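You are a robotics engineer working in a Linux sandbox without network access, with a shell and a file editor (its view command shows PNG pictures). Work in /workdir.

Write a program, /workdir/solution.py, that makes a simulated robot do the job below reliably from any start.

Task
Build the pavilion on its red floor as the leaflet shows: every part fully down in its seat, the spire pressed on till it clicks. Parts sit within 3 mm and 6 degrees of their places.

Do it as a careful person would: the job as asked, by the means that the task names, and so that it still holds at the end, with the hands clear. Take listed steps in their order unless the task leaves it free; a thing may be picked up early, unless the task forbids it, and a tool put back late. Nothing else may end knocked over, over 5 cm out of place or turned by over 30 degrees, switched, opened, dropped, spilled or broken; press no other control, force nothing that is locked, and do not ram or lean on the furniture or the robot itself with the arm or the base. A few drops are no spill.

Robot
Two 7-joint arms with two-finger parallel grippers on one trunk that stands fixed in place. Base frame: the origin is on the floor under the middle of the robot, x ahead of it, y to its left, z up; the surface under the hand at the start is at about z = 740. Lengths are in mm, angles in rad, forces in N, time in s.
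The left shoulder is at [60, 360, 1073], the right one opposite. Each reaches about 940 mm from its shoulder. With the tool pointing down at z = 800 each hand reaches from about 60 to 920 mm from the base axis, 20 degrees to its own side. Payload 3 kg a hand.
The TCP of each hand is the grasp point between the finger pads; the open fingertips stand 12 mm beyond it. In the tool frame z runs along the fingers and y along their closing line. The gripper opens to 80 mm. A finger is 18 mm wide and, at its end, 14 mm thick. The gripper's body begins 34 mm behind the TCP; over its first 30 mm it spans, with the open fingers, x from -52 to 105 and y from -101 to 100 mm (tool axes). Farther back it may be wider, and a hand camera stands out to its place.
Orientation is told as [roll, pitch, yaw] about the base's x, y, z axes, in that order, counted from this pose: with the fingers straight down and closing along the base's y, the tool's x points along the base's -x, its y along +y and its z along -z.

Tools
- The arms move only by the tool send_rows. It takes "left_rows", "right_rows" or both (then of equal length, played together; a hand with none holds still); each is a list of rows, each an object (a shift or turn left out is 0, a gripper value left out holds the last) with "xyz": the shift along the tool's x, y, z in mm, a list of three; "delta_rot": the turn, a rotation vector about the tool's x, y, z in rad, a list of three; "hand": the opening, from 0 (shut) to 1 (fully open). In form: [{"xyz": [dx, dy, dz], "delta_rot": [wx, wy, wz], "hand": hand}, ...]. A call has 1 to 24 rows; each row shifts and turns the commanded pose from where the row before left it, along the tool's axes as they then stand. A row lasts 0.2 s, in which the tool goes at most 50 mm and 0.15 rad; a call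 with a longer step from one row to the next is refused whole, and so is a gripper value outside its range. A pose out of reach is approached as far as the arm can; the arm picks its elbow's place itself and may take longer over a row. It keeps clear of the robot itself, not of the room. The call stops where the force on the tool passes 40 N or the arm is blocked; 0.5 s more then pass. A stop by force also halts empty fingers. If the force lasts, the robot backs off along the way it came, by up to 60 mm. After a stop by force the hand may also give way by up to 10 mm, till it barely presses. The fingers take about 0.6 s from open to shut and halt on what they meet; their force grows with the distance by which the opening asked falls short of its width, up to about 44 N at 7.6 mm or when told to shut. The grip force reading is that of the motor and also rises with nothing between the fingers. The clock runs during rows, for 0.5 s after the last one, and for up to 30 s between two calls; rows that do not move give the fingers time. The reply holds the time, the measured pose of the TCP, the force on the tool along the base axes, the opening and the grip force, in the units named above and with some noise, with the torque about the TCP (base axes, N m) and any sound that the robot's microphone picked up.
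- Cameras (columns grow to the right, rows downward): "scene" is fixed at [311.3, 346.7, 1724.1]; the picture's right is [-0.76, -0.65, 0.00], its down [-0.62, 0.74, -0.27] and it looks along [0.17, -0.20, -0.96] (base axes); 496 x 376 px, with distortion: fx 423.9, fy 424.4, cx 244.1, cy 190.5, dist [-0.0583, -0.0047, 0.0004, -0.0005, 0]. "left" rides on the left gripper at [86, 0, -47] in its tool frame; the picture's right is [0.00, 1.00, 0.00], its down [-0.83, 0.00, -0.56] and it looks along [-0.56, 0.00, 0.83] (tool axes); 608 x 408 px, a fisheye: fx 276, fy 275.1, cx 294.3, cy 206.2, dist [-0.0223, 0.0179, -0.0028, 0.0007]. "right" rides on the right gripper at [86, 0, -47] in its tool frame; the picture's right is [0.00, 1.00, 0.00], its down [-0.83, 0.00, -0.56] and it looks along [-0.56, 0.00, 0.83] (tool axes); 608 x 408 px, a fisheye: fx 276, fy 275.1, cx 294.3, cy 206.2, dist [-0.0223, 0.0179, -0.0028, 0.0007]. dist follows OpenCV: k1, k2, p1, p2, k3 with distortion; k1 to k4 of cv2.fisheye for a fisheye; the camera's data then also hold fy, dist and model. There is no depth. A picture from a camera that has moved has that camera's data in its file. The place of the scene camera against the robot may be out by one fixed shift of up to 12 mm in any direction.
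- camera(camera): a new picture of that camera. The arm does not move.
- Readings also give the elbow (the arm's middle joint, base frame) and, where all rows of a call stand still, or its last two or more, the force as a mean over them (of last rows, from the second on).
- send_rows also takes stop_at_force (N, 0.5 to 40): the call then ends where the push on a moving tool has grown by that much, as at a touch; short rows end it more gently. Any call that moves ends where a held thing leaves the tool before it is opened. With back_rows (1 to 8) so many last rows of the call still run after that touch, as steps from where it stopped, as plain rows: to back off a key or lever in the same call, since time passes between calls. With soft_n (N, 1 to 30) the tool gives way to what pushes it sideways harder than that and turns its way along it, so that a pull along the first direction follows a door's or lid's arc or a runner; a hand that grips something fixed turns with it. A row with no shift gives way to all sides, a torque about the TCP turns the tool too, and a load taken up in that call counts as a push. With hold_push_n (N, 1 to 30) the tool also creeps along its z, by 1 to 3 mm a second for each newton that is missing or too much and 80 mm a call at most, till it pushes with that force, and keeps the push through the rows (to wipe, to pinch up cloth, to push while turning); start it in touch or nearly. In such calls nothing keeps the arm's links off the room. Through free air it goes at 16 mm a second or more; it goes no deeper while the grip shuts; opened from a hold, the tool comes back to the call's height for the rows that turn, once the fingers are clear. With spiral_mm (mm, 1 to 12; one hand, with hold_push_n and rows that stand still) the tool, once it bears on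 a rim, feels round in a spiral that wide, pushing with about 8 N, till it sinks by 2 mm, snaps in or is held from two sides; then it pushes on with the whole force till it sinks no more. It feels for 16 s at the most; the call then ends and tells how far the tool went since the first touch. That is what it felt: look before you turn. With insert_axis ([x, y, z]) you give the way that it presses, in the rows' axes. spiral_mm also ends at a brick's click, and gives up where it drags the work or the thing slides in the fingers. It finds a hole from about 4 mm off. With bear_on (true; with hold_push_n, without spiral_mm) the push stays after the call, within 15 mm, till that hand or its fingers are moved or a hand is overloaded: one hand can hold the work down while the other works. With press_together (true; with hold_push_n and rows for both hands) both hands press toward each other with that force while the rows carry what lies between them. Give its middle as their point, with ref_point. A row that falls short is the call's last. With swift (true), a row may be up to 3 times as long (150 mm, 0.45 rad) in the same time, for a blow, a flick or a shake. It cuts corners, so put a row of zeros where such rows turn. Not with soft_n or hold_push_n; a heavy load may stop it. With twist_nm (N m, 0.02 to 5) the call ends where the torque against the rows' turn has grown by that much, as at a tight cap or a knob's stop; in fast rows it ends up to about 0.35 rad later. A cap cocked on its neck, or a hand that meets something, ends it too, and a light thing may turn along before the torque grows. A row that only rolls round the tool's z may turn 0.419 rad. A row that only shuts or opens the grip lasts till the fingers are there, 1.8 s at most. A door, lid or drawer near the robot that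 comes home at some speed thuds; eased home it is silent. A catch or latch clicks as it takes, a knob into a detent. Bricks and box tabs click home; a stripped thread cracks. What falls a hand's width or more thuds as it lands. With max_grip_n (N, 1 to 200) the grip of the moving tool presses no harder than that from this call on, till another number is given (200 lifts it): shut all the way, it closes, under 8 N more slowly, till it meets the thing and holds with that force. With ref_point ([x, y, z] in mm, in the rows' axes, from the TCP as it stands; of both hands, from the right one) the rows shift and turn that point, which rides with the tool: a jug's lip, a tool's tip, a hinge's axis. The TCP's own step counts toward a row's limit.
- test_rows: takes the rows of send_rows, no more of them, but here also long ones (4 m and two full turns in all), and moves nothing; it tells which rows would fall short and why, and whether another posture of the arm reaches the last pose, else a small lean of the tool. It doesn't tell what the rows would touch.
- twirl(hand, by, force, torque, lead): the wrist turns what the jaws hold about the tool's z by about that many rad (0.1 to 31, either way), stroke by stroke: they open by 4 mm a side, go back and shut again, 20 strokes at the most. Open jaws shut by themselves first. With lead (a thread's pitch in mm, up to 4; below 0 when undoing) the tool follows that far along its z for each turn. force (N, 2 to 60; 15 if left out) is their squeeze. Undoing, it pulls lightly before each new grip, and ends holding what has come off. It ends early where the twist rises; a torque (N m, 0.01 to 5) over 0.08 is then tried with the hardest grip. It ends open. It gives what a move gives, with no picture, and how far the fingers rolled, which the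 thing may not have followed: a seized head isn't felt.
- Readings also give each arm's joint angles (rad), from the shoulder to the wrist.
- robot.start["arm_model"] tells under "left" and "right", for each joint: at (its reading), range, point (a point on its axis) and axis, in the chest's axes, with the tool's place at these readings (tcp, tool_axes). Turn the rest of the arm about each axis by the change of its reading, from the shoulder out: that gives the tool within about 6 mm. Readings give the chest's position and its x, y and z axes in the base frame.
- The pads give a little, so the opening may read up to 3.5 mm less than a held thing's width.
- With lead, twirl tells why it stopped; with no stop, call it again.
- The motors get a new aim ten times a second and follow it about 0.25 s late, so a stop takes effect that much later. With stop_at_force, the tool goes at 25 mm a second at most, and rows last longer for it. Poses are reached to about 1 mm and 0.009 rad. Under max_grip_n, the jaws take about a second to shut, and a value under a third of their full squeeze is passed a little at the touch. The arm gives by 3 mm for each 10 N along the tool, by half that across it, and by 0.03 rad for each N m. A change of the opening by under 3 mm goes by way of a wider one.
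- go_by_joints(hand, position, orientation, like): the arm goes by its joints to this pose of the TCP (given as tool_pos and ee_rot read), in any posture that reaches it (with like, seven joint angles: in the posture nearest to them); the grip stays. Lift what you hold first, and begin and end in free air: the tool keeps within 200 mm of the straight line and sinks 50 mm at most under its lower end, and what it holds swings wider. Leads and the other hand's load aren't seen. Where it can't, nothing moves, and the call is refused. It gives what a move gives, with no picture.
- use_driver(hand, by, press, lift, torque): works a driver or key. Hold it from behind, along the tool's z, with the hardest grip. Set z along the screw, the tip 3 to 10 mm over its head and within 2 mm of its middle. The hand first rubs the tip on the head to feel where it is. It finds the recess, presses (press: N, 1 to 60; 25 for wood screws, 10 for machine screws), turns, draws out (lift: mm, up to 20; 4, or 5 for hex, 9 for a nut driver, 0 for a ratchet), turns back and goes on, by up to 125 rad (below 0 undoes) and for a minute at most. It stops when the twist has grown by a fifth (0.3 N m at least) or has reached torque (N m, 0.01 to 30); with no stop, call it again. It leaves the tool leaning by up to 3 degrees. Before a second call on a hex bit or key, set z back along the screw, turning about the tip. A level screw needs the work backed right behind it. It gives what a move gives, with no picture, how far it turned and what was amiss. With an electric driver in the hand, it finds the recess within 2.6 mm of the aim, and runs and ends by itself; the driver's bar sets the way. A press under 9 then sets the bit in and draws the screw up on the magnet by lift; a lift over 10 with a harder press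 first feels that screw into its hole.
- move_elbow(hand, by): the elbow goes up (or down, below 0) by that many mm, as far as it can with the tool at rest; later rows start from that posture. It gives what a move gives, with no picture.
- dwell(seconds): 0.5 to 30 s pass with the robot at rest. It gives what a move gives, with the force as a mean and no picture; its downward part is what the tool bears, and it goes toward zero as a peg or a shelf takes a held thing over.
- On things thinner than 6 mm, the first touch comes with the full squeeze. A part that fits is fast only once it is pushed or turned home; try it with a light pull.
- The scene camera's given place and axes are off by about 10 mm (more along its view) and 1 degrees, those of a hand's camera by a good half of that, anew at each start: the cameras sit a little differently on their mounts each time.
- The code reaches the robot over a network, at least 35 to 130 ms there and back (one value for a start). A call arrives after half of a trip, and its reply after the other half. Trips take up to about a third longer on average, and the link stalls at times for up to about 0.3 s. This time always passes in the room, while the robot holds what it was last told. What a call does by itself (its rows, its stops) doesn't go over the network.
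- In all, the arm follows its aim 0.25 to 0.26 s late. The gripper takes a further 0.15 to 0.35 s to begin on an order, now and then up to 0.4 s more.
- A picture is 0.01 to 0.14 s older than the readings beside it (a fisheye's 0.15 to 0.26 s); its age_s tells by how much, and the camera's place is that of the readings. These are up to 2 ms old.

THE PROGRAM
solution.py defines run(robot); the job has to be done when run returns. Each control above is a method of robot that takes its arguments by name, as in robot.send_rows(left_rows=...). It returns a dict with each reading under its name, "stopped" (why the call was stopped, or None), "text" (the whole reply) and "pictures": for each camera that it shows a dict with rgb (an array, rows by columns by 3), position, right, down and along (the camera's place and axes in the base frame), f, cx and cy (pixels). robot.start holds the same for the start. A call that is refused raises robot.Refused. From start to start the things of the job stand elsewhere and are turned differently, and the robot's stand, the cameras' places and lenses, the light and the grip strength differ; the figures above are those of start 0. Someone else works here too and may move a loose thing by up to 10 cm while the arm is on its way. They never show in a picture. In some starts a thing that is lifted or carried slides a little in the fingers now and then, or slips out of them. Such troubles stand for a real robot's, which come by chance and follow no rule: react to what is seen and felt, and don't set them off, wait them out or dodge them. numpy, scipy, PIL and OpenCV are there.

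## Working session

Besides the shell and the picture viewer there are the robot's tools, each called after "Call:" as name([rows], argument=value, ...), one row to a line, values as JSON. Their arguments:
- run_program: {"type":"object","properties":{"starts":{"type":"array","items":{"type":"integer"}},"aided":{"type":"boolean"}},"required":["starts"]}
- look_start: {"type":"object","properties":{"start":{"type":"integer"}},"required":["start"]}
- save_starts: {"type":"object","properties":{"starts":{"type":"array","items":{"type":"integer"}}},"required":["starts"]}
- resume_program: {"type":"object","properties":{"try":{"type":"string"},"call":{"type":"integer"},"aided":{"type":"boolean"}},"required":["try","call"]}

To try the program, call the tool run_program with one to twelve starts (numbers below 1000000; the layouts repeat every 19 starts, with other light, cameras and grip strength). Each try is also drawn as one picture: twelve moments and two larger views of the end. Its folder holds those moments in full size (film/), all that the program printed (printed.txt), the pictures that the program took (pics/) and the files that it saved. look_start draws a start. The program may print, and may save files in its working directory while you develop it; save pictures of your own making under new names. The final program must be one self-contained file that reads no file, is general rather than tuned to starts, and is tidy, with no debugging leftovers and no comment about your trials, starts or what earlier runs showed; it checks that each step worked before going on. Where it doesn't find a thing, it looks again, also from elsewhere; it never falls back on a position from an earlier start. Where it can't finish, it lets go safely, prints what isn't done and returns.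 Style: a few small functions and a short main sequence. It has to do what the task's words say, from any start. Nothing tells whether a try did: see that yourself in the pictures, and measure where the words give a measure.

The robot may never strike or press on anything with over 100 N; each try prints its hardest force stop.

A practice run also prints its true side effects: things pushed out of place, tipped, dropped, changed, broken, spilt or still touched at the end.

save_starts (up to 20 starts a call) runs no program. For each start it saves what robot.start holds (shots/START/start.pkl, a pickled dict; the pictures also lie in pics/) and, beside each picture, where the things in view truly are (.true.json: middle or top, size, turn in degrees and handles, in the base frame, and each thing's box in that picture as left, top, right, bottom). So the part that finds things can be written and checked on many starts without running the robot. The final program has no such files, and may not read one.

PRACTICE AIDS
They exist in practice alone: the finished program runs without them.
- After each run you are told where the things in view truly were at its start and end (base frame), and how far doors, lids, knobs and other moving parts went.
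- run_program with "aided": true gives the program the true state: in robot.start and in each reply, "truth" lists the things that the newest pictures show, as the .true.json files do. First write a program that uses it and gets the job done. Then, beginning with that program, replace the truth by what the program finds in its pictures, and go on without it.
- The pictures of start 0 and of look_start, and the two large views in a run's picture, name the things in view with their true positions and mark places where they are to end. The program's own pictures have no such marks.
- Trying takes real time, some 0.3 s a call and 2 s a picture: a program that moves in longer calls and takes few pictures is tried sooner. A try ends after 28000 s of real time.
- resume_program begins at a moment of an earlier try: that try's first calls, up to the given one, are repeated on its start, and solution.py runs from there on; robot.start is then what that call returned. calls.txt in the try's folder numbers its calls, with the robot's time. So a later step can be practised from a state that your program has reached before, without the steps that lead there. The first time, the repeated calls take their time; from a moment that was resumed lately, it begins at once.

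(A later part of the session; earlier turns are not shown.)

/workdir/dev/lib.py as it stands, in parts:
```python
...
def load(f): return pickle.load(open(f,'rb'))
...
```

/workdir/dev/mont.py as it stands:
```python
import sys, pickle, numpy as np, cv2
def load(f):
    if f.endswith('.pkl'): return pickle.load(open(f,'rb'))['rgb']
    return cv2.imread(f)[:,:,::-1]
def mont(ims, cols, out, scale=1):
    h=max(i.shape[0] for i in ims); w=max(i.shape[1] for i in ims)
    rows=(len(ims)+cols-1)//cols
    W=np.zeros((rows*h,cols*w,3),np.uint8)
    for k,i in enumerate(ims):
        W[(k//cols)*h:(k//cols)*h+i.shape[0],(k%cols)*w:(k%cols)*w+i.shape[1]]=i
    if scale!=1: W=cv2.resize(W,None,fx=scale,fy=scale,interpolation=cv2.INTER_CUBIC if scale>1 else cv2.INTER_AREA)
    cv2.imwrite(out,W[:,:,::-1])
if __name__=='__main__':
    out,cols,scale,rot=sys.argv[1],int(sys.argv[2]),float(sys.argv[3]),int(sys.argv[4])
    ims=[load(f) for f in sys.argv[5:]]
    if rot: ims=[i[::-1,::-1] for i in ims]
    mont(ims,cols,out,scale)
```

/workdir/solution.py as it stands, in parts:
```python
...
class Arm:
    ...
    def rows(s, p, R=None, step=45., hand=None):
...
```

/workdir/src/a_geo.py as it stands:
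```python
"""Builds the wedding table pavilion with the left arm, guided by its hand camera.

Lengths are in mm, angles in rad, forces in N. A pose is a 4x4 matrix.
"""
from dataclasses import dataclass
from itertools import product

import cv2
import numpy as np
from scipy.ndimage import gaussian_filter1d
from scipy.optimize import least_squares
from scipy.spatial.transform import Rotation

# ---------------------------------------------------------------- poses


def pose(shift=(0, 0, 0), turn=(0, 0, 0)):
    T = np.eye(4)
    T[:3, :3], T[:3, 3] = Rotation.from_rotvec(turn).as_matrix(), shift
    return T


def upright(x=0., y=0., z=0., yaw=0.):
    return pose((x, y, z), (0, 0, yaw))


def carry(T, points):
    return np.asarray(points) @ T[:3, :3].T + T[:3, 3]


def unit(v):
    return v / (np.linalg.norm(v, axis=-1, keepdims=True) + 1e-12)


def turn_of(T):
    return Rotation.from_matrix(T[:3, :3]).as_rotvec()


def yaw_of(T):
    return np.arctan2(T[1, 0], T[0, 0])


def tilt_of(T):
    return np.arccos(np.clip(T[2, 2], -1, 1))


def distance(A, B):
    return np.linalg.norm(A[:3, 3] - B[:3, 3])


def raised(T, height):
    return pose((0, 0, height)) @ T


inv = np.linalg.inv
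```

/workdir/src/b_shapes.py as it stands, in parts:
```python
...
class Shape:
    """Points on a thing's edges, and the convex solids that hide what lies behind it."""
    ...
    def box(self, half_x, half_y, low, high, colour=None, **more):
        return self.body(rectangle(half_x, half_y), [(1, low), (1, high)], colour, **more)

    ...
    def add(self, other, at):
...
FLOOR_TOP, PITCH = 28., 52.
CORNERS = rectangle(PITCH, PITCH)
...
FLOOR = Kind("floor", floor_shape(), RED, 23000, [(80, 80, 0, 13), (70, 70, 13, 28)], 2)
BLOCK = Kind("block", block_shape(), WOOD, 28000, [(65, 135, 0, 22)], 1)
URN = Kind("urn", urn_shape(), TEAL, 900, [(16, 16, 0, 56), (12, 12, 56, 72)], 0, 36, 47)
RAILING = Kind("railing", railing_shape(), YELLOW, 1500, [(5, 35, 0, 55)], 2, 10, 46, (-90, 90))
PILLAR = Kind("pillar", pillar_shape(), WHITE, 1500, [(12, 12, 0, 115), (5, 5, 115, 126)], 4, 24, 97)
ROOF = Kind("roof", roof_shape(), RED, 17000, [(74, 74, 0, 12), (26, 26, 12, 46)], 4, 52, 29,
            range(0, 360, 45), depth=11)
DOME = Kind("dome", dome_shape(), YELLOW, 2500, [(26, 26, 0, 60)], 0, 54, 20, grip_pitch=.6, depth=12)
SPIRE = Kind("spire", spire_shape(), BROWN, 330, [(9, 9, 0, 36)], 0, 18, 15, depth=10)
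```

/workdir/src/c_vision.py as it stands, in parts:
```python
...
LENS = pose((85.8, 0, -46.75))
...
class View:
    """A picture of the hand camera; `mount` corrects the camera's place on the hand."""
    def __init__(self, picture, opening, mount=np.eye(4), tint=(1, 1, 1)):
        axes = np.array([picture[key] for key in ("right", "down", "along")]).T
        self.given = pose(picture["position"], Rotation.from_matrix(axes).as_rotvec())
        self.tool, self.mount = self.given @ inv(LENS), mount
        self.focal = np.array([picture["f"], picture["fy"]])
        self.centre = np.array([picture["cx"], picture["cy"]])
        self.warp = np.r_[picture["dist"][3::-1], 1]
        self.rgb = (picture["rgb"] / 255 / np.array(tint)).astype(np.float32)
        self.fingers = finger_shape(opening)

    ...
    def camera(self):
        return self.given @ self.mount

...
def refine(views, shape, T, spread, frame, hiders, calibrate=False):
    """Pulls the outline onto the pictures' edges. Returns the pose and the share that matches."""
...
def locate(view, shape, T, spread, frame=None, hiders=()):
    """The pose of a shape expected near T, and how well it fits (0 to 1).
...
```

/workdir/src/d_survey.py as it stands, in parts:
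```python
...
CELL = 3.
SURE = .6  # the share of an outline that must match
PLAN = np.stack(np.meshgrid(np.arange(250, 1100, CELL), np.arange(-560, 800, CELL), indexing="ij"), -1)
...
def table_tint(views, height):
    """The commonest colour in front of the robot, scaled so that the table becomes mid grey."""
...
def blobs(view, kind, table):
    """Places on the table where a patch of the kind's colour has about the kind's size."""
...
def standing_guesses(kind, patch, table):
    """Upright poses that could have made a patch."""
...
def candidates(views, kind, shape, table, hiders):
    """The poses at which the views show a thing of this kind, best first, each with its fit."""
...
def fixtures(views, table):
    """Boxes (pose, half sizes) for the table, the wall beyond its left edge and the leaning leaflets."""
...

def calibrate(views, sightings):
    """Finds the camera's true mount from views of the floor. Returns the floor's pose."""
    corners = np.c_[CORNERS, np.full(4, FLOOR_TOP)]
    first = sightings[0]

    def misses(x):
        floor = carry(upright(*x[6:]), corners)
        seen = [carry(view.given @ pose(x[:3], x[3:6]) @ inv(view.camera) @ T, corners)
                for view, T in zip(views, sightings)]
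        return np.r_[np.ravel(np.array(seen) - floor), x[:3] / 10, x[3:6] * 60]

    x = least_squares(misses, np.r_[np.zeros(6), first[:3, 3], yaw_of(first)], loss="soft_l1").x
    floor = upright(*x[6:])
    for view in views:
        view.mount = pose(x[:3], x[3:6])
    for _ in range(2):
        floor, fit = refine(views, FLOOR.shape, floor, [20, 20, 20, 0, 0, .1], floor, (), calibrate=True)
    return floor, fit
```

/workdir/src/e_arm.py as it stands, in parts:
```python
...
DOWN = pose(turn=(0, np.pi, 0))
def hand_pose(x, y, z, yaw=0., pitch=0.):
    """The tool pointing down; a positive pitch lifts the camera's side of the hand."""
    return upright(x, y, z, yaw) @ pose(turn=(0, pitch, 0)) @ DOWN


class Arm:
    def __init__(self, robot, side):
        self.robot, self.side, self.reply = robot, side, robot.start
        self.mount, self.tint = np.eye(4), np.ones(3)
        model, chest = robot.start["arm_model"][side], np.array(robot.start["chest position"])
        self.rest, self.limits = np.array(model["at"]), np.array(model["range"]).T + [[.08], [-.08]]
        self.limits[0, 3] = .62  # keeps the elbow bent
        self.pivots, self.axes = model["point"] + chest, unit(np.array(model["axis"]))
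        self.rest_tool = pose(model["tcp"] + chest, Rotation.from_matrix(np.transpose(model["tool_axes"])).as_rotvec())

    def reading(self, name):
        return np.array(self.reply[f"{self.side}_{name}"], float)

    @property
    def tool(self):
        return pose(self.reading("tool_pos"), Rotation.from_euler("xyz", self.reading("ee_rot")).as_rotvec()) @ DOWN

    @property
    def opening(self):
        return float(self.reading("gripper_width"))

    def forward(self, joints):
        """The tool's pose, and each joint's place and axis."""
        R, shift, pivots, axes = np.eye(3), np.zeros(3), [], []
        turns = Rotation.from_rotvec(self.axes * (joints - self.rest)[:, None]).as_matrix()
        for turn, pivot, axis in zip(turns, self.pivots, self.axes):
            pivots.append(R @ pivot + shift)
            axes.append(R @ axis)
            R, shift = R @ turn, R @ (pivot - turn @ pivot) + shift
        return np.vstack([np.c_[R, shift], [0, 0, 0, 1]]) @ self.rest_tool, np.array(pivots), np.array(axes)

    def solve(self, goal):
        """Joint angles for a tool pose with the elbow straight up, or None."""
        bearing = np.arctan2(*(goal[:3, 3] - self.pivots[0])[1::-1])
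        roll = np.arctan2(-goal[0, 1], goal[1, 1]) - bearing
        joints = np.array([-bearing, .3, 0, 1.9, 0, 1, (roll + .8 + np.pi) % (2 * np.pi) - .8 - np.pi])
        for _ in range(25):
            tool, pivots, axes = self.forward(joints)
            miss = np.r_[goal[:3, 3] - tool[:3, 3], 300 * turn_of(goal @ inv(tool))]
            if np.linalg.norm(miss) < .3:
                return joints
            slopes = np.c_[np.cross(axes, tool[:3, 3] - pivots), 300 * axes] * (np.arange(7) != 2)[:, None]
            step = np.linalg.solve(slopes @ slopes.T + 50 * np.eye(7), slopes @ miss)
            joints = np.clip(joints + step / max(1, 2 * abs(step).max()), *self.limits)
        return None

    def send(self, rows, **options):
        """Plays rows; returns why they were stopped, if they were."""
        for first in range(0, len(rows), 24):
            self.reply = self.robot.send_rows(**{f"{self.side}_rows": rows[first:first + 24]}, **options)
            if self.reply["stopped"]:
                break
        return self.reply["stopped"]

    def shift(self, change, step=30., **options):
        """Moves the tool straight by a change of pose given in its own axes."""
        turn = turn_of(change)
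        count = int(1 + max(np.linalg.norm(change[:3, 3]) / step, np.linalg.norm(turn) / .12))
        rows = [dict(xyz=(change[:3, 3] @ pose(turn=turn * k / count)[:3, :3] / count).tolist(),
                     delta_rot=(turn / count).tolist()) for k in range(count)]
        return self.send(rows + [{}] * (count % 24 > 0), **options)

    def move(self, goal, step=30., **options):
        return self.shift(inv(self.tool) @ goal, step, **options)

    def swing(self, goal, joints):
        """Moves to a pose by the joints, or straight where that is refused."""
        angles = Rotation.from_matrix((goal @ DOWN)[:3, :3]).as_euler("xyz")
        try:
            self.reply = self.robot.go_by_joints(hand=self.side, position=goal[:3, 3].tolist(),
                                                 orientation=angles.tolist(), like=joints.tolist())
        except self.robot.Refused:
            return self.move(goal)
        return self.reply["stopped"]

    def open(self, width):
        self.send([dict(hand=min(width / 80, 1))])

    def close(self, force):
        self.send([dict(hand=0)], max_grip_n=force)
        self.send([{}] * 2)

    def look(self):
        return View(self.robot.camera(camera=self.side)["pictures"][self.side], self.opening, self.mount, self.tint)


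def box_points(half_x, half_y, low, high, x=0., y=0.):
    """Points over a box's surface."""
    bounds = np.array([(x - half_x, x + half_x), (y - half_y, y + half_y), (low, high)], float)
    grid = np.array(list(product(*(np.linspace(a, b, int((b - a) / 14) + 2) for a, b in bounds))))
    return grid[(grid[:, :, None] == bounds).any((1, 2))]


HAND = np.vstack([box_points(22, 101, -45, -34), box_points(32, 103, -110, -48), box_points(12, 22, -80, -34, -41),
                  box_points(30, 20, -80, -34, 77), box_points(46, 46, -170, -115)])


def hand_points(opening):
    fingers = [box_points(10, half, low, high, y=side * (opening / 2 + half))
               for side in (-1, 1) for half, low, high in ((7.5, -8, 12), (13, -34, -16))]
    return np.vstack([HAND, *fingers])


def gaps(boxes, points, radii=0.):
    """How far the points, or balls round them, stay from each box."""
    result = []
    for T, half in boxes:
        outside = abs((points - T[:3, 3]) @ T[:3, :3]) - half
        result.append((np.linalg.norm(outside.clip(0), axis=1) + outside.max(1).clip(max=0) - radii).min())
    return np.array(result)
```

```bash
cd /workdir; python3 - <<'E'
p='src/e_arm.py'; s=open(p).read()
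s=s[:s.index('def box_points')]+'''def box_points(half_x, half_y, low, high, x=0., y=0.):
    """Points over a box's surface."""
    bounds = np.array([(x - half_x, x + half_x), (y - half_y, y + half_y), (low, high)], float)
    grid = np.array(list(product(*(np.linspace(a, b, int((b - a) / 17) + 2) for a, b in bounds))))
    return grid[(grid[:, :, None] == bounds).any((1, 2))]


HAND = np.vstack([box_points(22, 101, -45, -34), box_points(32, 103, -110, -48), box_points(12, 22, -80, -34, -41),
                  box_points(30, 20, -80, -34, 77), box_points(46, 46, -250, -115)])


@cache
def hand_points(opening):
    fingers = [box_points(half_x, half_y, low, high, y=side * (opening / 2 + half_y))
               for side in (-1, 1) for half_x, half_y, low, high in ((9.5, 7.5, -8, 12), (12, 14, -34, -20))]
    return np.vstack([HAND, *fingers])


def gaps(boxes, points, radii=0.):
    """How far the points, or balls round them, stay from each box."""
    result = []
    for T, half in boxes:
        outside = abs((points - T[:3, 3]) @ T[:3, :3]) - half
        result.append((np.linalg.norm(outside.clip(0), axis=1) + outside.max(1).clip(max=0) - radii).min())
    return np.array(result)


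'''
open(p,'w').write(s)
p='src/a_geo.py'; s=open(p).read()
s=s.replace("from itertools import product","from functools import cache\nfrom itertools import product")
open(p,'w').write(s)
E
cat > dev/t18.py <<'E'
exec(open('/workdir/dev/lib.py').read())
RACK=[(RAILING,upright(x,-85,8.5)) for x in (-36,36)]+[(PILLAR,upright(x,y,8.5)) for x in (-36,36) for y in (0,110)]
class R: pass
def boxes(kind,T): return [(T@pose((0,0,(l+h)/2)),(x,y,(h-l)/2)) for x,y,l,h in kind.boxes]
PITCHES=(0,.2,-.2,.4,-.4,.6)
def grips(kind): return {(y,p):hand_pose(0,0,max(kind.grip_height,kind.height-32/np.cos(p)),np.radians(y),p) for y in kind.grip_yaws for p in PITCHES}
def room(arm,tool,op,B,fixed):
    g=gaps(B,carry(tool,hand_points(op)))
    g[0]+=20*(g[0]>2)
    if g.min()<-30: return g.min()
    for T in (tool,raised(tool,100)):
        q=arm.solve(T)
        if q is None: return -99
        g=np.r_[g,gaps(fixed,arm.forward(q)[1][3:5],np.array([125,85]))]
    return g.min()
for k in map(int,sys.argv[1:]):
    W=load(f'data/world{k}.pkl'); r=R(); r.start=load(f'shots/{k}/start.pkl'); arm=Arm(r,'left'); t0=time.time()
    th=[[FLOOR,W['floor']],[BLOCK,W['block']]]+[[a,W['block']@b] for a,b in RACK]+[[a,W[a.name]] for a in (URN,ROOF,DOME,SPIRE)]
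    F=W['floor']
    steps=[(8,F@upright(z=13)),(2,F@upright(52,0,13)),(3,F@upright(-52,0,13))]+[(4+i,F@upright(*c,13)) for i,c in enumerate(CORNERS)]+[(9,F@upright(z=128)),(10,F@upright(z=162.2)),(11,F@upright(z=212.8))]
    out=[]
    for i,S in steps:
        kind,P=th[i]; B=W['fixed']+[b for j,t in enumerate(th) if j!=i for b in boxes(*t)]
        G=grips(kind)
        a={key:room(arm,P@g,kind.width+20,B,W['fixed']) for key,g in G.items()}
        b={key:room(arm,S@g,kind.width+8,B,W['fixed']) for key,g in G.items()}
        per=360//(kind.turns or 24)
        best=max(((min(a[y,p],b[y2,p],8)-4*abs(p-kind.grip_pitch),a[y,p],b[y2,p],p) for y,p in G for y2 in kind.grip_yaws if (y-y2)%per==0))
        out.append('%s %s%.0f/%.0f@%.1f'%(kind.name[:2],'**' if min(best[1:3])<3 else '',best[1],best[2],best[3]))
        th[i][1]=S
    print(k,' | '.join(out),'%.0fs'%(time.time()-t0),flush=True)
E
export OMP_NUM_THREADS=1 OPENBLAS_NUM_THREADS=1; python3 dev/t18.py 0 1 2 3 4 5 6 7 8 9 > /tmp/o1 2>&1 & python3 dev/t18.py 10 11 12 13 14 15 16 17 18 > /tmp/o2 2>&1; wait; cat /tmp/o1 /tmp/o2
```

```text
0 ur 58/20@0.0 | ra **-6/3@0.0 | ra **20/3@0.0 | pi 11/30@0.0 | pi 11/27@0.0 | pi 44/23@0.0 | pi 56/29@0.0 | ro 40/21@0.0 | do 29/5@0.6 | sp **26/-6@0.0 15s
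1 ur 58/20@0.0 | ra **13/3@0.0 | ra **20/3@0.0 | pi 20/30@0.0 | pi 20/30@0.0 | pi 48/10@0.0 | pi 42/21@0.0 | ro 38/34@0.2 | do 23/5@0.6 | sp **26/-6@0.0 14s
2 ur 56/20@0.0 | ra **2/3@0.2 | ra **20/3@0.0 | pi 20/30@0.0 | pi 20/30@0.0 | pi 48/9@0.0 | pi 27/30@0.0 | ro 40/35@0.0 | do 29/5@0.6 | sp **26/-6@0.0 14s
3 ur 58/20@0.0 | ra 20/3@0.0 | ra 20/3@0.0 | pi 20/30@0.0 | pi 11/30@0.0 | pi 48/33@0.0 | pi 54/21@0.0 | ro 40/35@0.0 | do 8/7@0.0 | sp **20/-6@0.0 11s
4 ur 57/20@0.0 | ra 5/3@0.0 | ra **20/3@0.0 | pi 12/30@0.0 | pi 11/27@0.0 | pi 42/30@0.0 | pi 52/21@0.0 | ro 38/34@0.2 | do 29/5@0.6 | sp **26/-6@0.0 13s
5 ur 56/20@0.0 | ra **-8/3@0.6 | ra 20/3@0.0 | pi 12/30@0.0 | pi 20/30@0.0 | pi 44/30@0.0 | pi 68/21@0.0 | ro 38/34@0.2 | do 29/5@0.6 | sp **26/-6@0.0 12s
6 ur 36/20@0.0 | ra 20/3@0.0 | ra **20/-9@0.0 | pi 20/30@0.0 | pi 20/16@0.0 | pi 44/31@0.0 | pi 36/21@0.0 | ro 40/35@0.0 | do 28/5@0.6 | sp **26/-6@0.0 11s
7 ur 48/20@0.0 | ra **15/3@0.0 | ra **20/3@0.0 | pi 20/30@0.0 | pi 20/29@0.0 | pi 44/31@0.0 | pi 38/21@0.0 | ro 40/35@0.0 | do 29/5@0.6 | sp **16/-6@0.0 10s
8 ur 35/20@0.0 | ra **-4/3@-0.4 | ra **20/3@0.0 | pi 11/30@0.0 | pi 5/30@0.0 | pi 48/33@0.0 | pi 64/21@0.0 | ro 40/35@0.0 | do 29/5@0.6 | sp **-2/-6@0.0 9s
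9 ur 29/20@0.0 | ra **-7/3@0.6 | ra **20/3@0.0 | pi 11/30@0.0 | pi 20/30@0.0 | pi 48/33@0.0 | pi 72/21@0.0 | ro 40/21@0.0 | do 29/5@0.6 | sp **26/-6@0.0 10s
10 ur 58/20@0.0 | ra **2/3@0.0 | ra **20/3@0.0 | pi 11/30@0.0 | pi 6/24@0.0 | pi 42/30@0.0 | pi 48/21@0.0 | ro 40/35@0.0 | do 29/5@0.6 | sp **7/-6@0.0 14s
11 ur 58/20@0.0 | ra **5/3@0.2 | ra **20/3@0.0 | pi 20/30@0.0 | pi 20/30@0.0 | pi 48/33@0.0 | pi 68/21@0.0 | ro 40/35@0.0 | do 24/5@0.6 | sp **26/-6@0.0 16s
12 ur 47/20@0.0 | ra **5/3@0.0 | ra **20/-8@0.0 | pi 20/30@0.0 | pi 20/15@0.0 | pi 48/19@0.0 | pi 44/21@0.0 | ro 40/35@0.0 | do 29/5@0.6 | sp **26/-6@0.0 14s
13 ur 37/20@0.0 | ra **-20/3@0.0 | ra 20/3@0.0 | pi 8/30@0.0 | pi 10/21@0.0 | pi 29/30@0.0 | pi 53/21@0.0 | ro 40/35@0.0 | do 29/5@0.6 | sp **26/-6@0.0 12s
14 ur 53/20@0.0 | ra **19/3@0.0 | ra **20/-5@0.0 | pi 20/30@0.0 | pi 11/23@0.0 | pi 48/18@0.0 | pi 56/21@0.0 | ro 40/35@0.0 | do 29/5@0.6 | sp **26/-6@0.0 11s
15 ur 21/20@0.0 | ra **-16/3@0.0 | ra 20/3@0.0 | pi 8/30@0.0 | pi 7/28@0.0 | pi 44/31@0.0 | pi 56/29@0.0 | ro 40/35@0.0 | do 29/5@0.6 | sp **26/-6@0.0 11s
16 ur 54/20@0.0 | ra **3/3@0.0 | ra **20/3@0.0 | pi 11/30@0.0 | pi 11/30@0.0 | pi 44/30@0.0 | pi 52/21@0.0 | ro 40/35@0.0 | do 29/5@0.6 | sp **26/-6@0.0 12s
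17 ur 58/20@0.0 | ra 20/3@0.0 | ra 20/3@0.0 | pi 20/30@0.0 | pi 11/30@0.0 | pi 48/33@0.0 | pi 71/30@0.0 | ro 37/34@0.4 | do 29/5@0.6 | sp **26/-6@0.0 10s
18 ur 41/20@0.0 | ra **20/3@0.0 | ra **20/3@0.0 | pi 20/30@0.0 | pi 20/30@0.0 | pi 41/29@0.0 | pi 66/21@0.0 | ro 40/35@0.0 | do 29/5@0.6 | sp **14/-6@0.0 12s
```

```bash
cd /workdir; python3 - <<'E'
p='src/e_arm.py'; s=open(p).read()
a=s.index('class Arm:'); b=s.index('def box_points')
s=s[:a]+'''class Arm:
    def __init__(self, robot, side):
        self.robot, self.side, self.mount, self.tint = robot, side, np.eye(4), np.ones(3)
        model, chest = robot.start["arm_model"][side], np.array(robot.start["chest position"])
        self.rest, self.limits = np.array(model["at"]), np.array(model["range"]).T + [[.08], [-.08]]
        self.limits[0, 3] = .62  # keeps the elbow bent
        self.pivots, self.axes = model["point"] + chest, unit(np.array(model["axis"]))
        self.rest_pose = pose(model["tcp"] + chest, Rotation.from_matrix(model["tool_axes"]).inv().as_rotvec())
        self.read(robot.start)

    def read(self, reply):
        """Takes in a reply; returns why the call was stopped, if it was."""
        place, angles, self.opening, self.joints, self.force = (
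            np.array(reply[f"{self.side}_{name}"], float)
            for name in ("tool_pos", "ee_rot", "gripper_width", "joint angles", "contact_force"))
        self.pose, self.text = pose(place, Rotation.from_euler("xyz", angles).as_rotvec()) @ DOWN, reply["text"]
        return reply["stopped"]

    def forward(self, joints):
        """The tool's pose, and each joint's place and axis."""
        R, shift, pivots, axes = np.eye(3), np.zeros(3), [], []
        turns = Rotation.from_rotvec(self.axes * (joints - self.rest)[:, None]).as_matrix()
        for turn, pivot, axis in zip(turns, self.pivots, self.axes):
            pivots.append(R @ pivot + shift)
            axes.append(R @ axis)
            R, shift = R @ turn, R @ (pivot - turn @ pivot) + shift
        return np.vstack([np.c_[R, shift], [0, 0, 0, 1]]) @ self.rest_pose, np.array(pivots), np.array(axes)

    def solve(self, goal):
        """Joint angles for a tool pose with the elbow straight up, or None."""
        bearing = np.arctan2(*(goal[:3, 3] - self.pivots[0])[1::-1])
        roll = np.arctan2(-goal[0, 1], goal[1, 1]) - bearing
        joints = np.array([-bearing, .3, 0, 1.9, 0, 1, (roll + .8 + np.pi) % (2 * np.pi) - .8 - np.pi])
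        for _ in range(15):
            tool, pivots, axes = self.forward(joints)
            miss = np.r_[goal[:3, 3] - tool[:3, 3], 300 * turn_of(goal @ inv(tool))]
            if np.linalg.norm(miss) < .3:
                return joints
            slopes = np.c_[np.cross(axes, tool[:3, 3] - pivots), 300 * axes] * (np.arange(7) != 2)[:, None]
            step = np.linalg.solve(slopes @ slopes.T + 50 * np.eye(7), slopes @ miss)
            joints = np.clip(joints + step / max(1, 2 * abs(step).max()), *self.limits)
        return None

    def send(self, rows, **options):
        for first in range(0, len(rows), 24):
            stopped = self.read(self.robot.send_rows(**{f"{self.side}_rows": rows[first:first + 24]}, **options))
            if stopped:
                return stopped
        return None

    def move(self, goal, step=30., **options):
        """Moves the tool straight to a pose, by `step` a row."""
        change = inv(self.pose) @ goal
        turn = turn_of(change)
        count = int(1 + max(np.linalg.norm(change[:3, 3]) / step, np.linalg.norm(turn) / .12))
        return self.send([dict(xyz=(change[:3, 3] @ pose(turn=turn * k / count)[:3, :3] / count).tolist(),
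                               delta_rot=(turn / count).tolist()) for k in range(count)], **options)

    def swing(self, goal):
        """Moves to a pose by the joints, or straight where that is refused."""
        angles = Rotation.from_matrix((goal @ DOWN)[:3, :3]).as_euler("xyz")
        try:
            return self.read(self.robot.go_by_joints(hand=self.side, position=goal[:3, 3].tolist(),
                                                     orientation=angles.tolist(), like=self.solve(goal).tolist()))
        except self.robot.Refused:
            return self.move(goal)

    def open(self, width):
        self.send([dict(hand=min(width / 80, 1))])

    def close(self, force):
        self.send([dict(hand=0)], max_grip_n=force)
        self.send([{}] * 2)

    def look(self):
        time.sleep(.4)  # pictures lag behind the readings
        view = View(self.robot.camera(camera=self.side)["pictures"][self.side], self.opening, self.mount, self.tint)
        self.pose = view.tool
        return view


'''+s[b:]
open(p,'w').write(s)
p='src/a_geo.py'; s=open(p).read()
s=s.replace("from dataclasses import","import time\nfrom dataclasses import")
open(p,'w').write(s)
p='src/b_shapes.py'; s=open(p).read()
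s=s.replace("[(26, 26, 0, 60)], 0, 54, 20, grip_pitch=.6, depth=12)","[(25, 25, 0, 36), (14, 14, 36, 48), (3, 3, 48, 60)], 0, 54, 20,\n            grip_pitch=.6, depth=12)")
open(p,'w').write(s)
p='src/c_vision.py'; s=open(p).read()
s=s.replace('''        self.rgb = (picture["rgb"] / 255 / np.array(tint)).astype(np.float32)''','''        self.rgb = picture["rgb"] / (255 * np.float32(tint))''')
open(p,'w').write(s)
E
cat > src/f_site.py <<'E'
# ---------------------------------------------------------------- the site

BLOCKED = 100  # the effort of a pose that the arm cannot take
SURVEY = [hand_pose(480, y, 1080, 0, .2) for y in (300, 100, -100)] + [hand_pose(560, 330, 1050, 1.2, .1)]
SECOND_LOOK = [hand_pose(640, 250, 1060), hand_pose(640, 0, 1060), hand_pose(450, -50, 1060, -1.2, .3),
               hand_pose(420, 200, 1060, 0, .55)]


class Trouble(Exception):
    """A step has not worked out."""


@dataclass(eq=False)
class Thing:
    kind: Kind
    place: np.ndarray  # its pose on its support
    support: object = None  # another thing or the arm

    @property
    def pose(self):
        return self.place if self.support is None else self.support.pose @ self.place

    @property
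    def base(self):
        return self.support.base if isinstance(self.support, Thing) else self

    @property
    def boxes(self):
        return [(self.pose @ upright(z=(low + high) / 2), (x, y, (high - low) / 2))
                for x, y, low, high in self.kind.boxes]

    @property
    def points(self):
        return carry(self.pose, np.vstack([box_points(*box) for box in self.kind.boxes]))

    def put(self, T, support):
        self.place, self.support = T if support is None else inv(support.pose) @ T, support


class Site:
    """The things on the table, and the arm that works among them."""

    def __init__(self, robot):
        self.arm, self.table, self.fixed = Arm(robot, "left"), 740., []
        self.things = [Thing(kind, upright()) for kind in (FLOOR, BLOCK, URN, ROOF, DOME, SPIRE)]
        self.floor, self.block = self.things[:2]
        self.things += [Thing(kind, upright(x, y, 8.5), self.block)
                        for kind, y in ((RAILING, -85), (PILLAR, 0), (PILLAR, 110)) for x in (-36, 36)]

    def on(self, support):
        return [thing for thing in self.things if thing.support is support]

    def obstacles(self, *ignored):
        return self.fixed + [box for thing in self.things
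                             if thing not in ignored and thing.support is not self.arm for box in thing.boxes]

    def hiders(self, *ignored):
        return [(thing.kind.shape, thing.pose) for thing in self.things if thing not in ignored]

    def room(self, joints, points, boxes):
        """How far the elbow, the wrist and points on the hand stay from each box."""
        tool, pivots, _ = self.arm.forward(joints)
        return np.minimum(gaps(boxes, carry(tool, points)), gaps(boxes, pivots[3:5], np.array([125, 85])))

    def effort(self, tool, opening, boxes):
        """How cramped a pose is, with the way down to it."""
        postures = self.arm.solve(tool), self.arm.solve(raised(tool, 100))
        if any(joints is None for joints in postures):
            return np.inf
        gap = np.minimum(*(self.room(joints, hand_points(opening), boxes) for joints in postures))
        return np.exp(-gap / 6).sum() + BLOCKED * (gap.min() < 1.5)

    def travel(self, goal):
        """Takes the hand and its load through free air, by the shortest way with room."""
        def aside(T, height, inward):
            place = np.minimum(T[:3, 3], (680, 350, np.inf)) if inward else T[:3, 3]
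            return pose((*place[:2], max(place[2], height)), turn_of(T))

        def merit(stops):
            postures = [arm.joints] + [arm.solve(T) for T in stops]
            if any(joints is None for joints in postures):
                return -np.inf
            way = np.vstack([np.linspace(a, b, 2 + int(abs(b - a).max() / .06))[1:]
                             for a, b in zip(postures, postures[1:])])
            gap = np.array([self.room(joints, points, boxes).min() for joints in way])
            return -np.exp((20 - gap) / 8).sum() - len(stops) - len(way) / 20

        arm, boxes, routes = self.arm, self.obstacles(), []
        points = np.vstack([hand_points(round(float(arm.opening))),
                            *(carry(inv(arm.pose), load.points) for load in self.on(arm))])
        for rise, inward in product((0, 60, 130, 220), (False, True)):
            height = min(arm.pose[2, 3], goal[2, 3]) + rise
            stops = [aside(arm.pose, height, False), aside(arm.pose, height, inward),
                     aside(goal, height, inward), aside(goal, height, False), goal]
            routes.append([b for a, b in zip([arm.pose] + stops, stops) if abs(a - b).max() > 1e-6])
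        merits = [merit(stops) for stops in routes]
        if max(merits) < -300:
            raise Trouble("no free way")
        for T in routes[np.argmax(merits)]:
            if arm.swing(T) and distance(arm.pose, T) > 5:
                raise Trouble("the arm was stopped on its way")

    def look_from(self, T):
        self.travel(T)
        return self.arm.look()

    def spot(self, view, thing, spread, frame=None):
        """Measures a thing near where it should be; tells whether it is there."""
        T, fit = locate(view, thing.kind.shape, thing.pose, spread, frame, self.hiders(thing))
        if fit > SURE:
            thing.put(T, thing.support)
        return fit > SURE

    def find(self, views, thing):
        """Looks for a thing, with all that stands on it, all over the table."""
        family = [other for other in self.things if other.base is thing]
        marker = max((t for t in family if t.kind.colour == thing.kind.colour), key=lambda t: t.pose[2, 3])
        shape, height = Shape(), self.table + marker.pose[2, 3] - thing.pose[2, 3]
        for other in family:
            shape.add(other.kind.shape, inv(marker.pose) @ other.pose)
        hiders = self.hiders(*family)
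        T, fit = refine(views, shape, marker.pose, [3, 3, 0, 0, 0, .03], marker.pose, hiders)
        if fit < SURE + .1:
            T, fit = max([(T, fit)] + candidates(views, marker.kind, shape, height, hiders), key=lambda f: f[1])
        if fit > SURE:
            thing.place = T @ inv(marker.pose) @ thing.place
        return fit > SURE

    def survey(self, views=None):
        """Finds all that stands on the table; what it misses it looks for from elsewhere."""
        missing = self.on(None)
        for poses in (SURVEY, SECOND_LOOK):
            views = views or [self.look_from(T) for T in poses]
            missing, views = [thing for thing in missing if not self.find(views, thing)], None
            if not missing:
                break
        return missing

    def calibrate(self):
        """Finds the camera's tint and mount, the table's height and the fixtures. Returns its survey."""
        def sighting(view):
            fits = [locate(view, FLOOR.shape, guess, (20, 20, 20, 0, 0, .15)) for patch in
                    blobs(view, FLOOR, self.table) for guess in standing_guesses(FLOOR, patch, self.table)]
            return max(fits, key=lambda f: f[1], default=(None, 0))

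        views = [self.look_from(T) for T in SURVEY]
        tint = table_tint(views, self.table)
        self.arm.tint = self.arm.tint * tint
        for view in views:
            view.rgb /= tint
        self.fixed = fixtures(views, self.table)
        seen = [(view, *sighting(view)) for view in views]
        _, floor, fit = max(seen, key=lambda s: s[2])
        if fit < SURE:
            raise Trouble("the floor is not in sight")
        for yaw, pitch in ((1.3, 0), (0, 0), (-1.57, 0), (-.5, .35)):
            hand = hand_pose(0, 0, 0, yaw, pitch)
            view = self.look_from(pose(floor[:3, 3] + (0, 0, FLOOR_TOP) - carry(hand @ LENS, (0, 0, 250))) @ hand)
            seen.append((view, *sighting(view)))
        seen = [(view, T @ upright(yaw=np.pi * (T[:3, 0] @ floor[:3, 0] < 0))) for view, T, fit in seen if fit > .7]
        floor, fit = fit_mount(*zip(*seen)) if len(seen) > 3 else (None, 0)
        if fit < .75:
            raise Trouble("the views of the floor disagree")
        self.floor.place, self.table, self.arm.mount = floor, floor[2, 3], seen[0][0].mount
        for view in views:
            view.mount = self.arm.mount
        self.fixed = fixtures(views, self.table)
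        return views


E
sed -i 's/^def calibrate(views, sightings)/def fit_mount(views, sightings)/; s/^SURE = .6 /SURE = .5 /' src/d_survey.py
cat > src/g_job.py <<'E'
# ---------------------------------------------------------------- the job

PITCHES = (0, .2, -.2, .4, -.4, .6)
SQUEEZE, TOUCH = 18, 3
AT_REST, IN_HAND, SLID = (6, 6, 0, 0, 0, .1), (2, 1.5, 2, .02, .05, .05), (10, 2, 15, .05, .4, .15)
NUDGES = ((0, 0), (0, 0), (1.2, 0), (-1.2, 0), (0, 1.2), (0, -1.2))
STEPS = [(URN, FLOOR, [upright(z=13)]),
         (RAILING, FLOOR, [upright(x, 0, 13) for x in (-PITCH, PITCH)]),
         (PILLAR, FLOOR, [upright(x, y, 13) for x, y in CORNERS]),
         (ROOF, FLOOR, [upright(z=128)]),
         (DOME, ROOF, [upright(z=34.2)]),
         (SPIRE, DOME, [upright(z=50.6)])]


def grips(kind, pitch):
    """Hand poses in a part's frame, deep enough to hold it and with the palm clear of its top."""
    height = max(kind.grip_height, kind.height - 32 / np.cos(pitch))
    return [hand_pose(0, 0, height, np.radians(yaw), pitch) for yaw in kind.grip_yaws]


def turned(kind, seat):
    """All the poses in which a part fits a seat."""
    return [seat @ upright(yaw=yaw) for yaw in np.linspace(0, 2 * np.pi, kind.turns or 24, endpoint=False)]


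def choose_grip(site, part, seat):
    """The grip that leaves most room both where the part stands and at its seat, with its effort."""
    kind, boxes, options = part.kind, site.obstacles(part), []
    for pitch in sorted(PITCHES, key=lambda p: abs(p - kind.grip_pitch)):
        extra, known = 3 * abs(pitch - kind.grip_pitch), {}
        if options and extra > min(options, key=lambda o: o[0])[0]:
            break
        for grip in grips(kind, pitch):
            hands = {tuple((T @ grip)[:2, 1].round(2) + 0): T @ grip for T in turned(kind, seat)}
            known.update({key: site.effort(hands[key], kind.width + 8, boxes) for key in hands.keys() - known})
            effort = site.effort(part.pose @ grip, kind.width + 20, boxes) + min(known[key] for key in hands)
            options.append((effort + extra, grip))
    return min(options, key=lambda o: o[0])


def holds(arm, kind):
    return kind.width - 9 < arm.opening < kind.width + 3


def grasp(site, part, grip):
    """Comes down on a part, watching that it stays where it is, and closes on it."""
    arm, kind = site.arm, part.kind
    above = kind.height - grip[2, 3] + 22
    arm.open(kind.width + 20)
    site.travel(raised(part.pose @ grip, above + 40))
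    for height in (above, 0, None):
        if not site.spot(arm.look(), part, AT_REST):
            raise Trouble(f"the {kind.name} is not where it was")
        miss = inv(arm.pose) @ part.pose @ grip
        if height is None and abs(miss[1, 3]) > 1:
            arm.move(part.pose @ grip)
        elif height is not None and arm.move(raised(part.pose @ grip, height), 4, stop_at_force=TOUCH):
            raise Trouble(f"the hand met something on its way down to the {kind.name}")
    arm.close(SQUEEZE)
    if not holds(arm, kind) or not site.spot(arm.look(), part, AT_REST):
        raise Trouble(f"the grip on the {kind.name} failed")


def pick(site, part, grip):
    arm = site.arm
    grasp(site, part, grip)
    part.put(part.pose, arm)
    arm.move(raised(arm.pose, 20), 5)
    arm.move(raised(arm.pose, 40), 15)
    check_hold(site, arm.look(), part)


def check_hold(site, view, part):
    """Measures how the part sits in the fingers."""
    arm = site.arm
    if not holds(arm, part.kind):
        raise Trouble(f"the {part.kind.name} slipped out of the fingers")
    if not any(site.spot(view, part, spread, arm.pose) for spread in (IN_HAND, SLID)):
        raise Trouble(f"the {part.kind.name} does not show in the hand")


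def misfit(part, goal):
    """How far a part is from a pose: sideways, upward and by its turn."""
    change = inv(goal) @ part.pose
    return np.linalg.norm(change[:2, 3]), change[2, 3], np.linalg.norm(turn_of(change)[:3 if part.kind.turns else 2])


def watch(site, part, support):
    view = site.arm.look()
    check_hold(site, view, part)
    if not site.spot(view, support, AT_REST) and part.kind is not ROOF:
        raise Trouble(f"the {support.kind.name} is not where it was")


def insert(site, part, support, seat):
    """Lines the held part up over its seat and lowers it in, feeling for the bottom."""
    def hand(height, nudge=(0, 0)):
        return raised(support.pose @ seat @ inv(part.place), height) @ pose((*nudge, 0))

    arm, kind, boxes = site.arm, part.kind, site.obstacles()
    effort, seat = min(((site.effort(support.pose @ T @ inv(part.place), kind.width + 8, boxes)
                         + np.linalg.norm(turn_of(inv(arm.pose) @ support.pose @ T @ inv(part.place))) / 50, T)
                        for T in turned(kind, seat)), key=lambda o: o[0])
    if effort >= BLOCKED:
        raise Trouble(f"the hand has no room at the {kind.name}'s seat")
    site.travel(hand(kind.depth + 50))
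    watch(site, part, support)
    for nudge in NUDGES:
        for _ in range(4):
            arm.move(hand(kind.depth + 4, nudge), 10)
            watch(site, part, support)
            sideways, _, turn = misfit(part, hand(0, nudge) @ part.place)
            if sideways < .5 and turn < .02:
                break
        touched = arm.move(raised(arm.pose, -misfit(part, support.pose @ seat)[1] - 4), 1.2, stop_at_force=TOUCH)
        if touched and misfit(part, support.pose @ seat)[1] < 4:
            return seat
        arm.move(raised(arm.pose, kind.depth + 4 - misfit(part, support.pose @ seat)[1]), 5)
    raise Trouble(f"the {kind.name} does not go into its seat")


def press_home(arm):
    """Presses harder and harder till a click is heard."""
    for force in (8, 8, 8):
        if "click" in arm.text.lower():
            return
        arm.move(raised(arm.pose, -8), .7, stop_at_force=force)


def release(site, part, support):
    """Opens the fingers and lifts them clear of the part."""
    arm = site.arm
    part.put(part.pose, support)
    arm.open(part.kind.width + 8)
    arm.move(raised(arm.pose, part.pose[2, 3] + part.kind.height + 40 - arm.pose[2, 3]), 12)


def install(site, part, support, seat):
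    if part.support is not site.arm:
        effort, grip = choose_grip(site, part, seat=support.pose @ seat)
        if effort >= BLOCKED:
            raise Trouble(f"the hand has no room for the {part.kind.name}")
        pick(site, part, grip)
    seat = insert(site, part, support, seat)
    if part.kind is SPIRE:
        press_home(site.arm)
    release(site, part, support)
    part.place = seat
    seen = site.spot(site.arm.look(), part, (3, 3, 0, 0, 0, .1))
    sideways, _, turn = misfit(part, support.pose @ seat)
    if not seen or sideways > 2.8 or turn > .1:
        raise Trouble(f"the {part.kind.name} does not sit right")


def run(robot):
    site, idle = Site(robot), Arm(robot, "right")
    idle.move(hand_pose(*idle.pose[:2, 3], 1100))
    idle.move(hand_pose(300, -480, 1100), 45)
    site.arm.move(hand_pose(site.arm.pose[0, 3], min(site.arm.pose[1, 3], 350), 1080))
    site.survey(site.calibrate())
    for kind, support_kind, seats in STEPS:
        support = next(thing for thing in site.things if thing.kind is support_kind)
        parts = sorted((thing for thing in site.things if thing.kind is kind), key=lambda t: t.pose[1, 3])
        for part, seat in zip(parts, seats):
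            install(site, part, support, seat)
    site.travel(SURVEY[0])
E
cat > src/z_dev.py <<'E'


# ================================================================ dev logging
import pickle
np.set_printoptions(precision=1, suppress=True, linewidth=200)
_S = dict(n=0, t=0, site=None)
def _six(T): return '[%.1f %.1f %.1f|%.1f %.1f %.1f]' % (*T[:3, 3], *np.degrees(turn_of(T)))
def _log(*a): print('%5.0f' % _S['t'], *a)
def _wrap(owner, name, after):
    old = owner[name] if isinstance(owner, dict) else getattr(owner, name)
    def new(*a, **k):
        r = old(*a, **k); after(r, *a, **k); return r
    if isinstance(owner, dict): owner[name] = new
    else: setattr(owner, name, new)
def _read(r, arm, reply):
    _S['t'] = reply['time_s']
    extra = [l for l in reply['text'].split('\n') if l and not l.startswith(('left', 'right', 'chest', 'time_s', 'stops so', 'stopped'))]
    if extra or r: _log('  REPLY', str(r)[:70], extra, 'F', arm.force, 'w', arm.opening)
_wrap(Arm, 'read', _read)
_vinit = View.__init__
def _vnew(self, picture, opening, mount=np.eye(4), tint=(1, 1, 1)):
    _vinit(self, picture, opening, mount, tint); _S['n'] += 1; self.n = _S['n']
    ok, png = cv2.imencode('.png', picture['rgb'])
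    pickle.dump(dict(picture, rgb=png, w=float(opening), mount=mount, tint=tint, things=[(t.kind.name, t.pose, t.support is _S['site'].arm) for t in _S['site'].things]), open('v%03d.pkl' % self.n, 'wb'))
View.__init__ = _vnew
_wrap(Site, '__init__', lambda r, s, robot: _S.update(site=s))
_wrap(globals(), 'locate', lambda r, *a, **k: _S.update(last=r))
_spot = Site.spot
def _spot2(self, view, thing, spread, *a, **k):
    T0 = thing.pose; r = _spot(self, view, thing, spread, *a, **k); T, fit = _S['last']
    held = thing.support is self.arm
    F = self.arm.pose if held else pose(T0[:3, 3])
    d = np.r_[F[:3, :3].T @ (T[:3, 3] - T0[:3, 3]), np.degrees(F[:3, :3].T @ turn_of(T @ inv(T0)))]
    _log('  v%d' % view.n, 'held' if held else 'spot', thing.kind.name, '%.2f' % fit, 'd', d, '' if held else T[:3, 3])
    return r
Site.spot = _spot2
_wrap(Site, 'find', lambda r, s, v, t: _log('find', t.kind.name, r, _six(t.pose)))
_wrap(globals(), 'fit_mount', lambda r, v, s: _log('mount', len(v), '%.2f' % r[1], _six(r[0]), _six(v[0].mount)))
_wrap(globals(), 'choose_grip', lambda r, s, p, seat: _log('GRIP', p.kind.name, '%.2f' % r[0], 'at', p.pose[:3, 3], 'h %.0f' % r[1][2, 3], 'yaw,pitch', np.degrees(Rotation.from_matrix((p.pose @ r[1] @ DOWN)[:3, :3]).as_euler('xyz'))[:0:-1]))
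_wrap(globals(), 'misfit', lambda r, p, g: _log('  misfit %.2f %.1f %.3f' % r, (p.pose[:2, 3] - g[:2, 3]) @ _S['site'].arm.pose[:2, :2]))
_wrap(Arm, 'close', lambda r, a, f: _log('  closed', a.opening, a.force))
_wrap(Arm, 'swing', lambda r, a, g: _log('  swing', g[:3, 3], 'err %.1f' % distance(a.pose, g)))
_wrap(Trouble, '__init__', lambda r, s, *a: _log('TROUBLE', *a))
E
cat > dev/build.sh <<'E'
#!/bin/bash
cd /workdir; if [ "$1" = final ]; then cat src/[a-y]_*.py > solution.py; else cat src/[a-z]_*.py > solution.py; fi; python3 -c "import ast;ast.parse(open('/workdir/solution.py').read())"; wc -l solution.py
E
chmod +x dev/build.sh; dev/build.sh; python3 -c "
import solution"; grep -n "" data/../truth.txt | grep -A12 "==  3 " | cut -c1-120 | head -14
```

```text
1039 solution.py
51:==  3 [522.1, 383.6, 1057.4] [479.9, -71.8, 1028.2] [-0.0, -0.1, 1073.1] [ 351.8  -45.3 1727. ] [ 0.2464  0.2927 -0.9
52:    drying block [581.0, 403.0, 751.0] [130.0, 270.0, 22.0] -80.0 0 [740.0, 762.0] 
53:    flower urn [493.0, 24.0, 776.0] [37.0, 35.0, 72.0] 44.0 0 [740.0, 812.0] 
54:    foam ladybird [557.0, -285.0, 749.0] [23.0, 23.0, 18.0] -90.0 0 [740.0, 758.0] 
55:    foam pillar [575.0, 438.0, 811.0] [24.0, 24.0, 126.0] -80.0 0 [748.0, 874.0] 
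56:    foam pillar [587.0, 367.0, 811.0] [24.0, 24.0, 126.0] -80.0 0 [748.0, 874.0] 
57:    foam pillar [683.0, 458.0, 811.0] [24.0, 24.0, 126.0] -80.0 0 [748.0, 874.0] 
58:    foam pillar [696.0, 387.0, 811.0] [24.0, 24.0, 126.0] -80.0 0 [748.0, 874.0] 
59:    foam railing [491.0, 423.0, 776.0] [10.0, 70.0, 55.0] -80.0 0 [748.0, 803.0] 
60:    foam railing [504.0, 352.0, 776.0] [10.0, 70.0, 55.0] -80.0 0 [748.0, 803.0] 
61:    large petal ring [702.0, -290.0, 745.0] [158.0, 158.0, 11.0] -82.0 0 [740.0, 751.0] 
62:    leaf pair [472.0, -300.0, 746.0] [136.0, 43.0, 12.0] -96.0 0 [740.0, 752.0] 
63:    onion dome [564.0, 231.0, 770.0] [55.0, 52.0, 60.0] -87.0 0 [740.0, 800.0] 
```

Call:
run_program(starts=[3])

```text
start 3: the program crashed; ended at 128 s after 77 calls; force stops 0; side effects: pv urn is still touched; picture: runs/014_start3/film.png
truly, at the start (base frame, mm): pavilion floor middle [694.0, 172.0, 754.0], turned -87.0 degrees; foam pillar middle [575.0, 438.0, 811.0], turned -80.0 degrees; foam pillar middle [587.0, 367.0, 811.0], turned -80.0 degrees; foam pillar middle [683.0, 458.0, 811.0], turned -80.0 degrees; foam pillar middle [696.0, 387.0, 811.0], turned -80.0 degrees; foam railing middle [491.0, 423.0, 776.0], turned -80.0 degrees; foam railing middle [504.0, 352.0, 776.0], turned -80.0 degrees; flower urn middle [493.0, 24.0, 776.0], turned 44.0 degrees; pavilion roof middle [696.0, -68.0, 763.0], turned -115.0 degrees; onion dome middle [564.0, 231.0, 770.0], turned -87.0 degrees; spire middle [554.0, 128.0, 758.0], turned -40.0 degrees; drying block middle [581.0, 403.0, 751.0], turned -80.0 degrees; foam ladybird middle [557.0, -285.0, 749.0], turned -90.0 degrees; leaf pair middle [472.0, -300.0, 746.0], turned -96.0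 degrees; large petal ring middle [702.0, -290.0, 745.0], turned -82.0 degrees; seed disc middle [557.0, -375.0, 746.0], turned -90.0 degrees
truly, at the end (base frame, mm): pavilion floor middle [695.0, 172.0, 754.0], turned -87.0 degrees; foam pillar middle [575.0, 438.0, 811.0], turned -80.0 degrees; foam pillar middle [587.0, 367.0, 811.0], turned -80.0 degrees; foam pillar middle [683.0, 458.0, 811.0], turned -80.0 degrees; foam pillar middle [696.0, 387.0, 811.0], turned -80.0 degrees; foam railing middle [491.0, 423.0, 776.0], turned -80.0 degrees; foam railing middle [504.0, 352.0, 776.0], turned -80.0 degrees; flower urn middle [697.0, 173.0, 806.0], turned 47.0 degrees; pavilion roof middle [696.0, -68.0, 763.0], turned -115.0 degrees; onion dome middle [564.0, 231.0, 770.0], turned -87.0 degrees; spire middle [554.0, 128.0, 758.0], turned -40.0 degrees; leaflet middle [947.0, 147.0, 873.0], turned -92.0 degrees; drying block middle [581.0, 403.0, 751.0], turned -80.0 degrees; leaf pair middle [472.0, -300.0, 746.0], turned -96.0 degrees; clock stalk middle [555.0, -500.0, 787.0], turned -90.0 degrees
 stopped in row 6 (left hand): the force on the tool changed by as much [] F [-0.1  0.2  0.2] w 35.3
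  113   misfit 0.64 15.9 0.008 [-0.1 -0.6]
  113   misfit 0.64 15.9 0.008 [-0.1 -0.6]
  114   v25 held urn 0.85 d [ 0.1 -0.  -0.   0.   0.1  0.2] 
  114   v25 spot floor 0.86 d [0.6 0.2 0.  0.  0.  0. ] [695.  171.7 739.2]
  114   misfit 1.07 19.2 0.006 [1.1 0. ]
  116   v26 held urn 0.85 d [-0.   0.   0.   0.  -0.1 -0. ] 
  116   v26 spot floor 0.86 d [-0.   0.2  0.   0.   0.  -0. ] [695.  171.9 739.2]
  116   misfit 0.09 19.4 0.005 [-0.1  0.1]
  116   misfit 1.26 19.3 0.005 [-1.3  0.1]
  118   REPLY stopped in row 3 (left hand): the force on the tool changed by as much [] F [0.5 0.1 0.3] w 35.3
  118   misfit 1.40 17.0 0.007 [-1.4  0.3]
  118   misfit 1.40 17.0 0.007 [-1.4  0.3]
  119   v27 held urn 0.89 d [-0.1 -0.   0.   0.1 -0.2  0.3] 
  119   v27 spot floor 0.85 d [ 0.3 -0.3  0.   0.   0.  -0. ] [695.3 171.6 739.2]
  119   misfit 0.87 18.7 0.010 [-0.7  0.6]
  121   v28 held urn 0.90 d [-0.   0.   0.  -0.1 -0.1 -0.1] 
  121   v28 spot floor 0.83 d [-0.3 -0.   0.   0.   0.   0. ] [695.  171.6 739.2]
  121   misfit 0.22 18.8 0.004 [-0.1  0.2]
  121   misfit 1.39 18.8 0.004 [-0.1  1.4]
  123   REPLY stopped in row 5 (left hand): the force on the tool changed by as much [] F [ 0.5 -0.3  0.2] w 35.3
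  123   misfit 0.62 15.5 0.002 [-0.   0.6]
  123   misfit 0.62 15.5 0.002 [-0.   0.6]
  125   v29 held urn 0.89 d [-0.   0.  -0.  -0.   0.   0.1] 
  125   v29 spot floor 0.87 d [ 0.2  0.3  0.   0.   0.  -0. ] [695.2 171.9 739.2]
  125   misfit 0.47 18.4 0.002 [ 0.3 -0.3]
  125   misfit 1.56 18.4 0.002 [ 0.3 -1.5]
  127   REPLY stopped in row 4 (left hand): the force on the tool changed by as much [] F [ 0.2 -0.3 -0.3] w 35.3
  127   misfit 2.14 17.0 0.002 [ 0.7 -2. ]
  127   misfit 2.14 17.0 0.002 [ 0.7 -2. ]
  128 TROUBLE the urn does not go into its seat
Traceback (most recent call last):
  File "solution.py", line 995, in run
    install(site, part, support, seat)
    ~~~~~~~^^^^^^^^^^^^^^^^^^^^^^^^^^^
  File "solution.py", line 974, in install
    seat = insert(site, part, support, seat)
  File "solution.py", line 949, in insert
    raise Trouble(f"the {kind.name} does not go into its seat")
<run_path>.Trouble: the urn does not go into its seat
```

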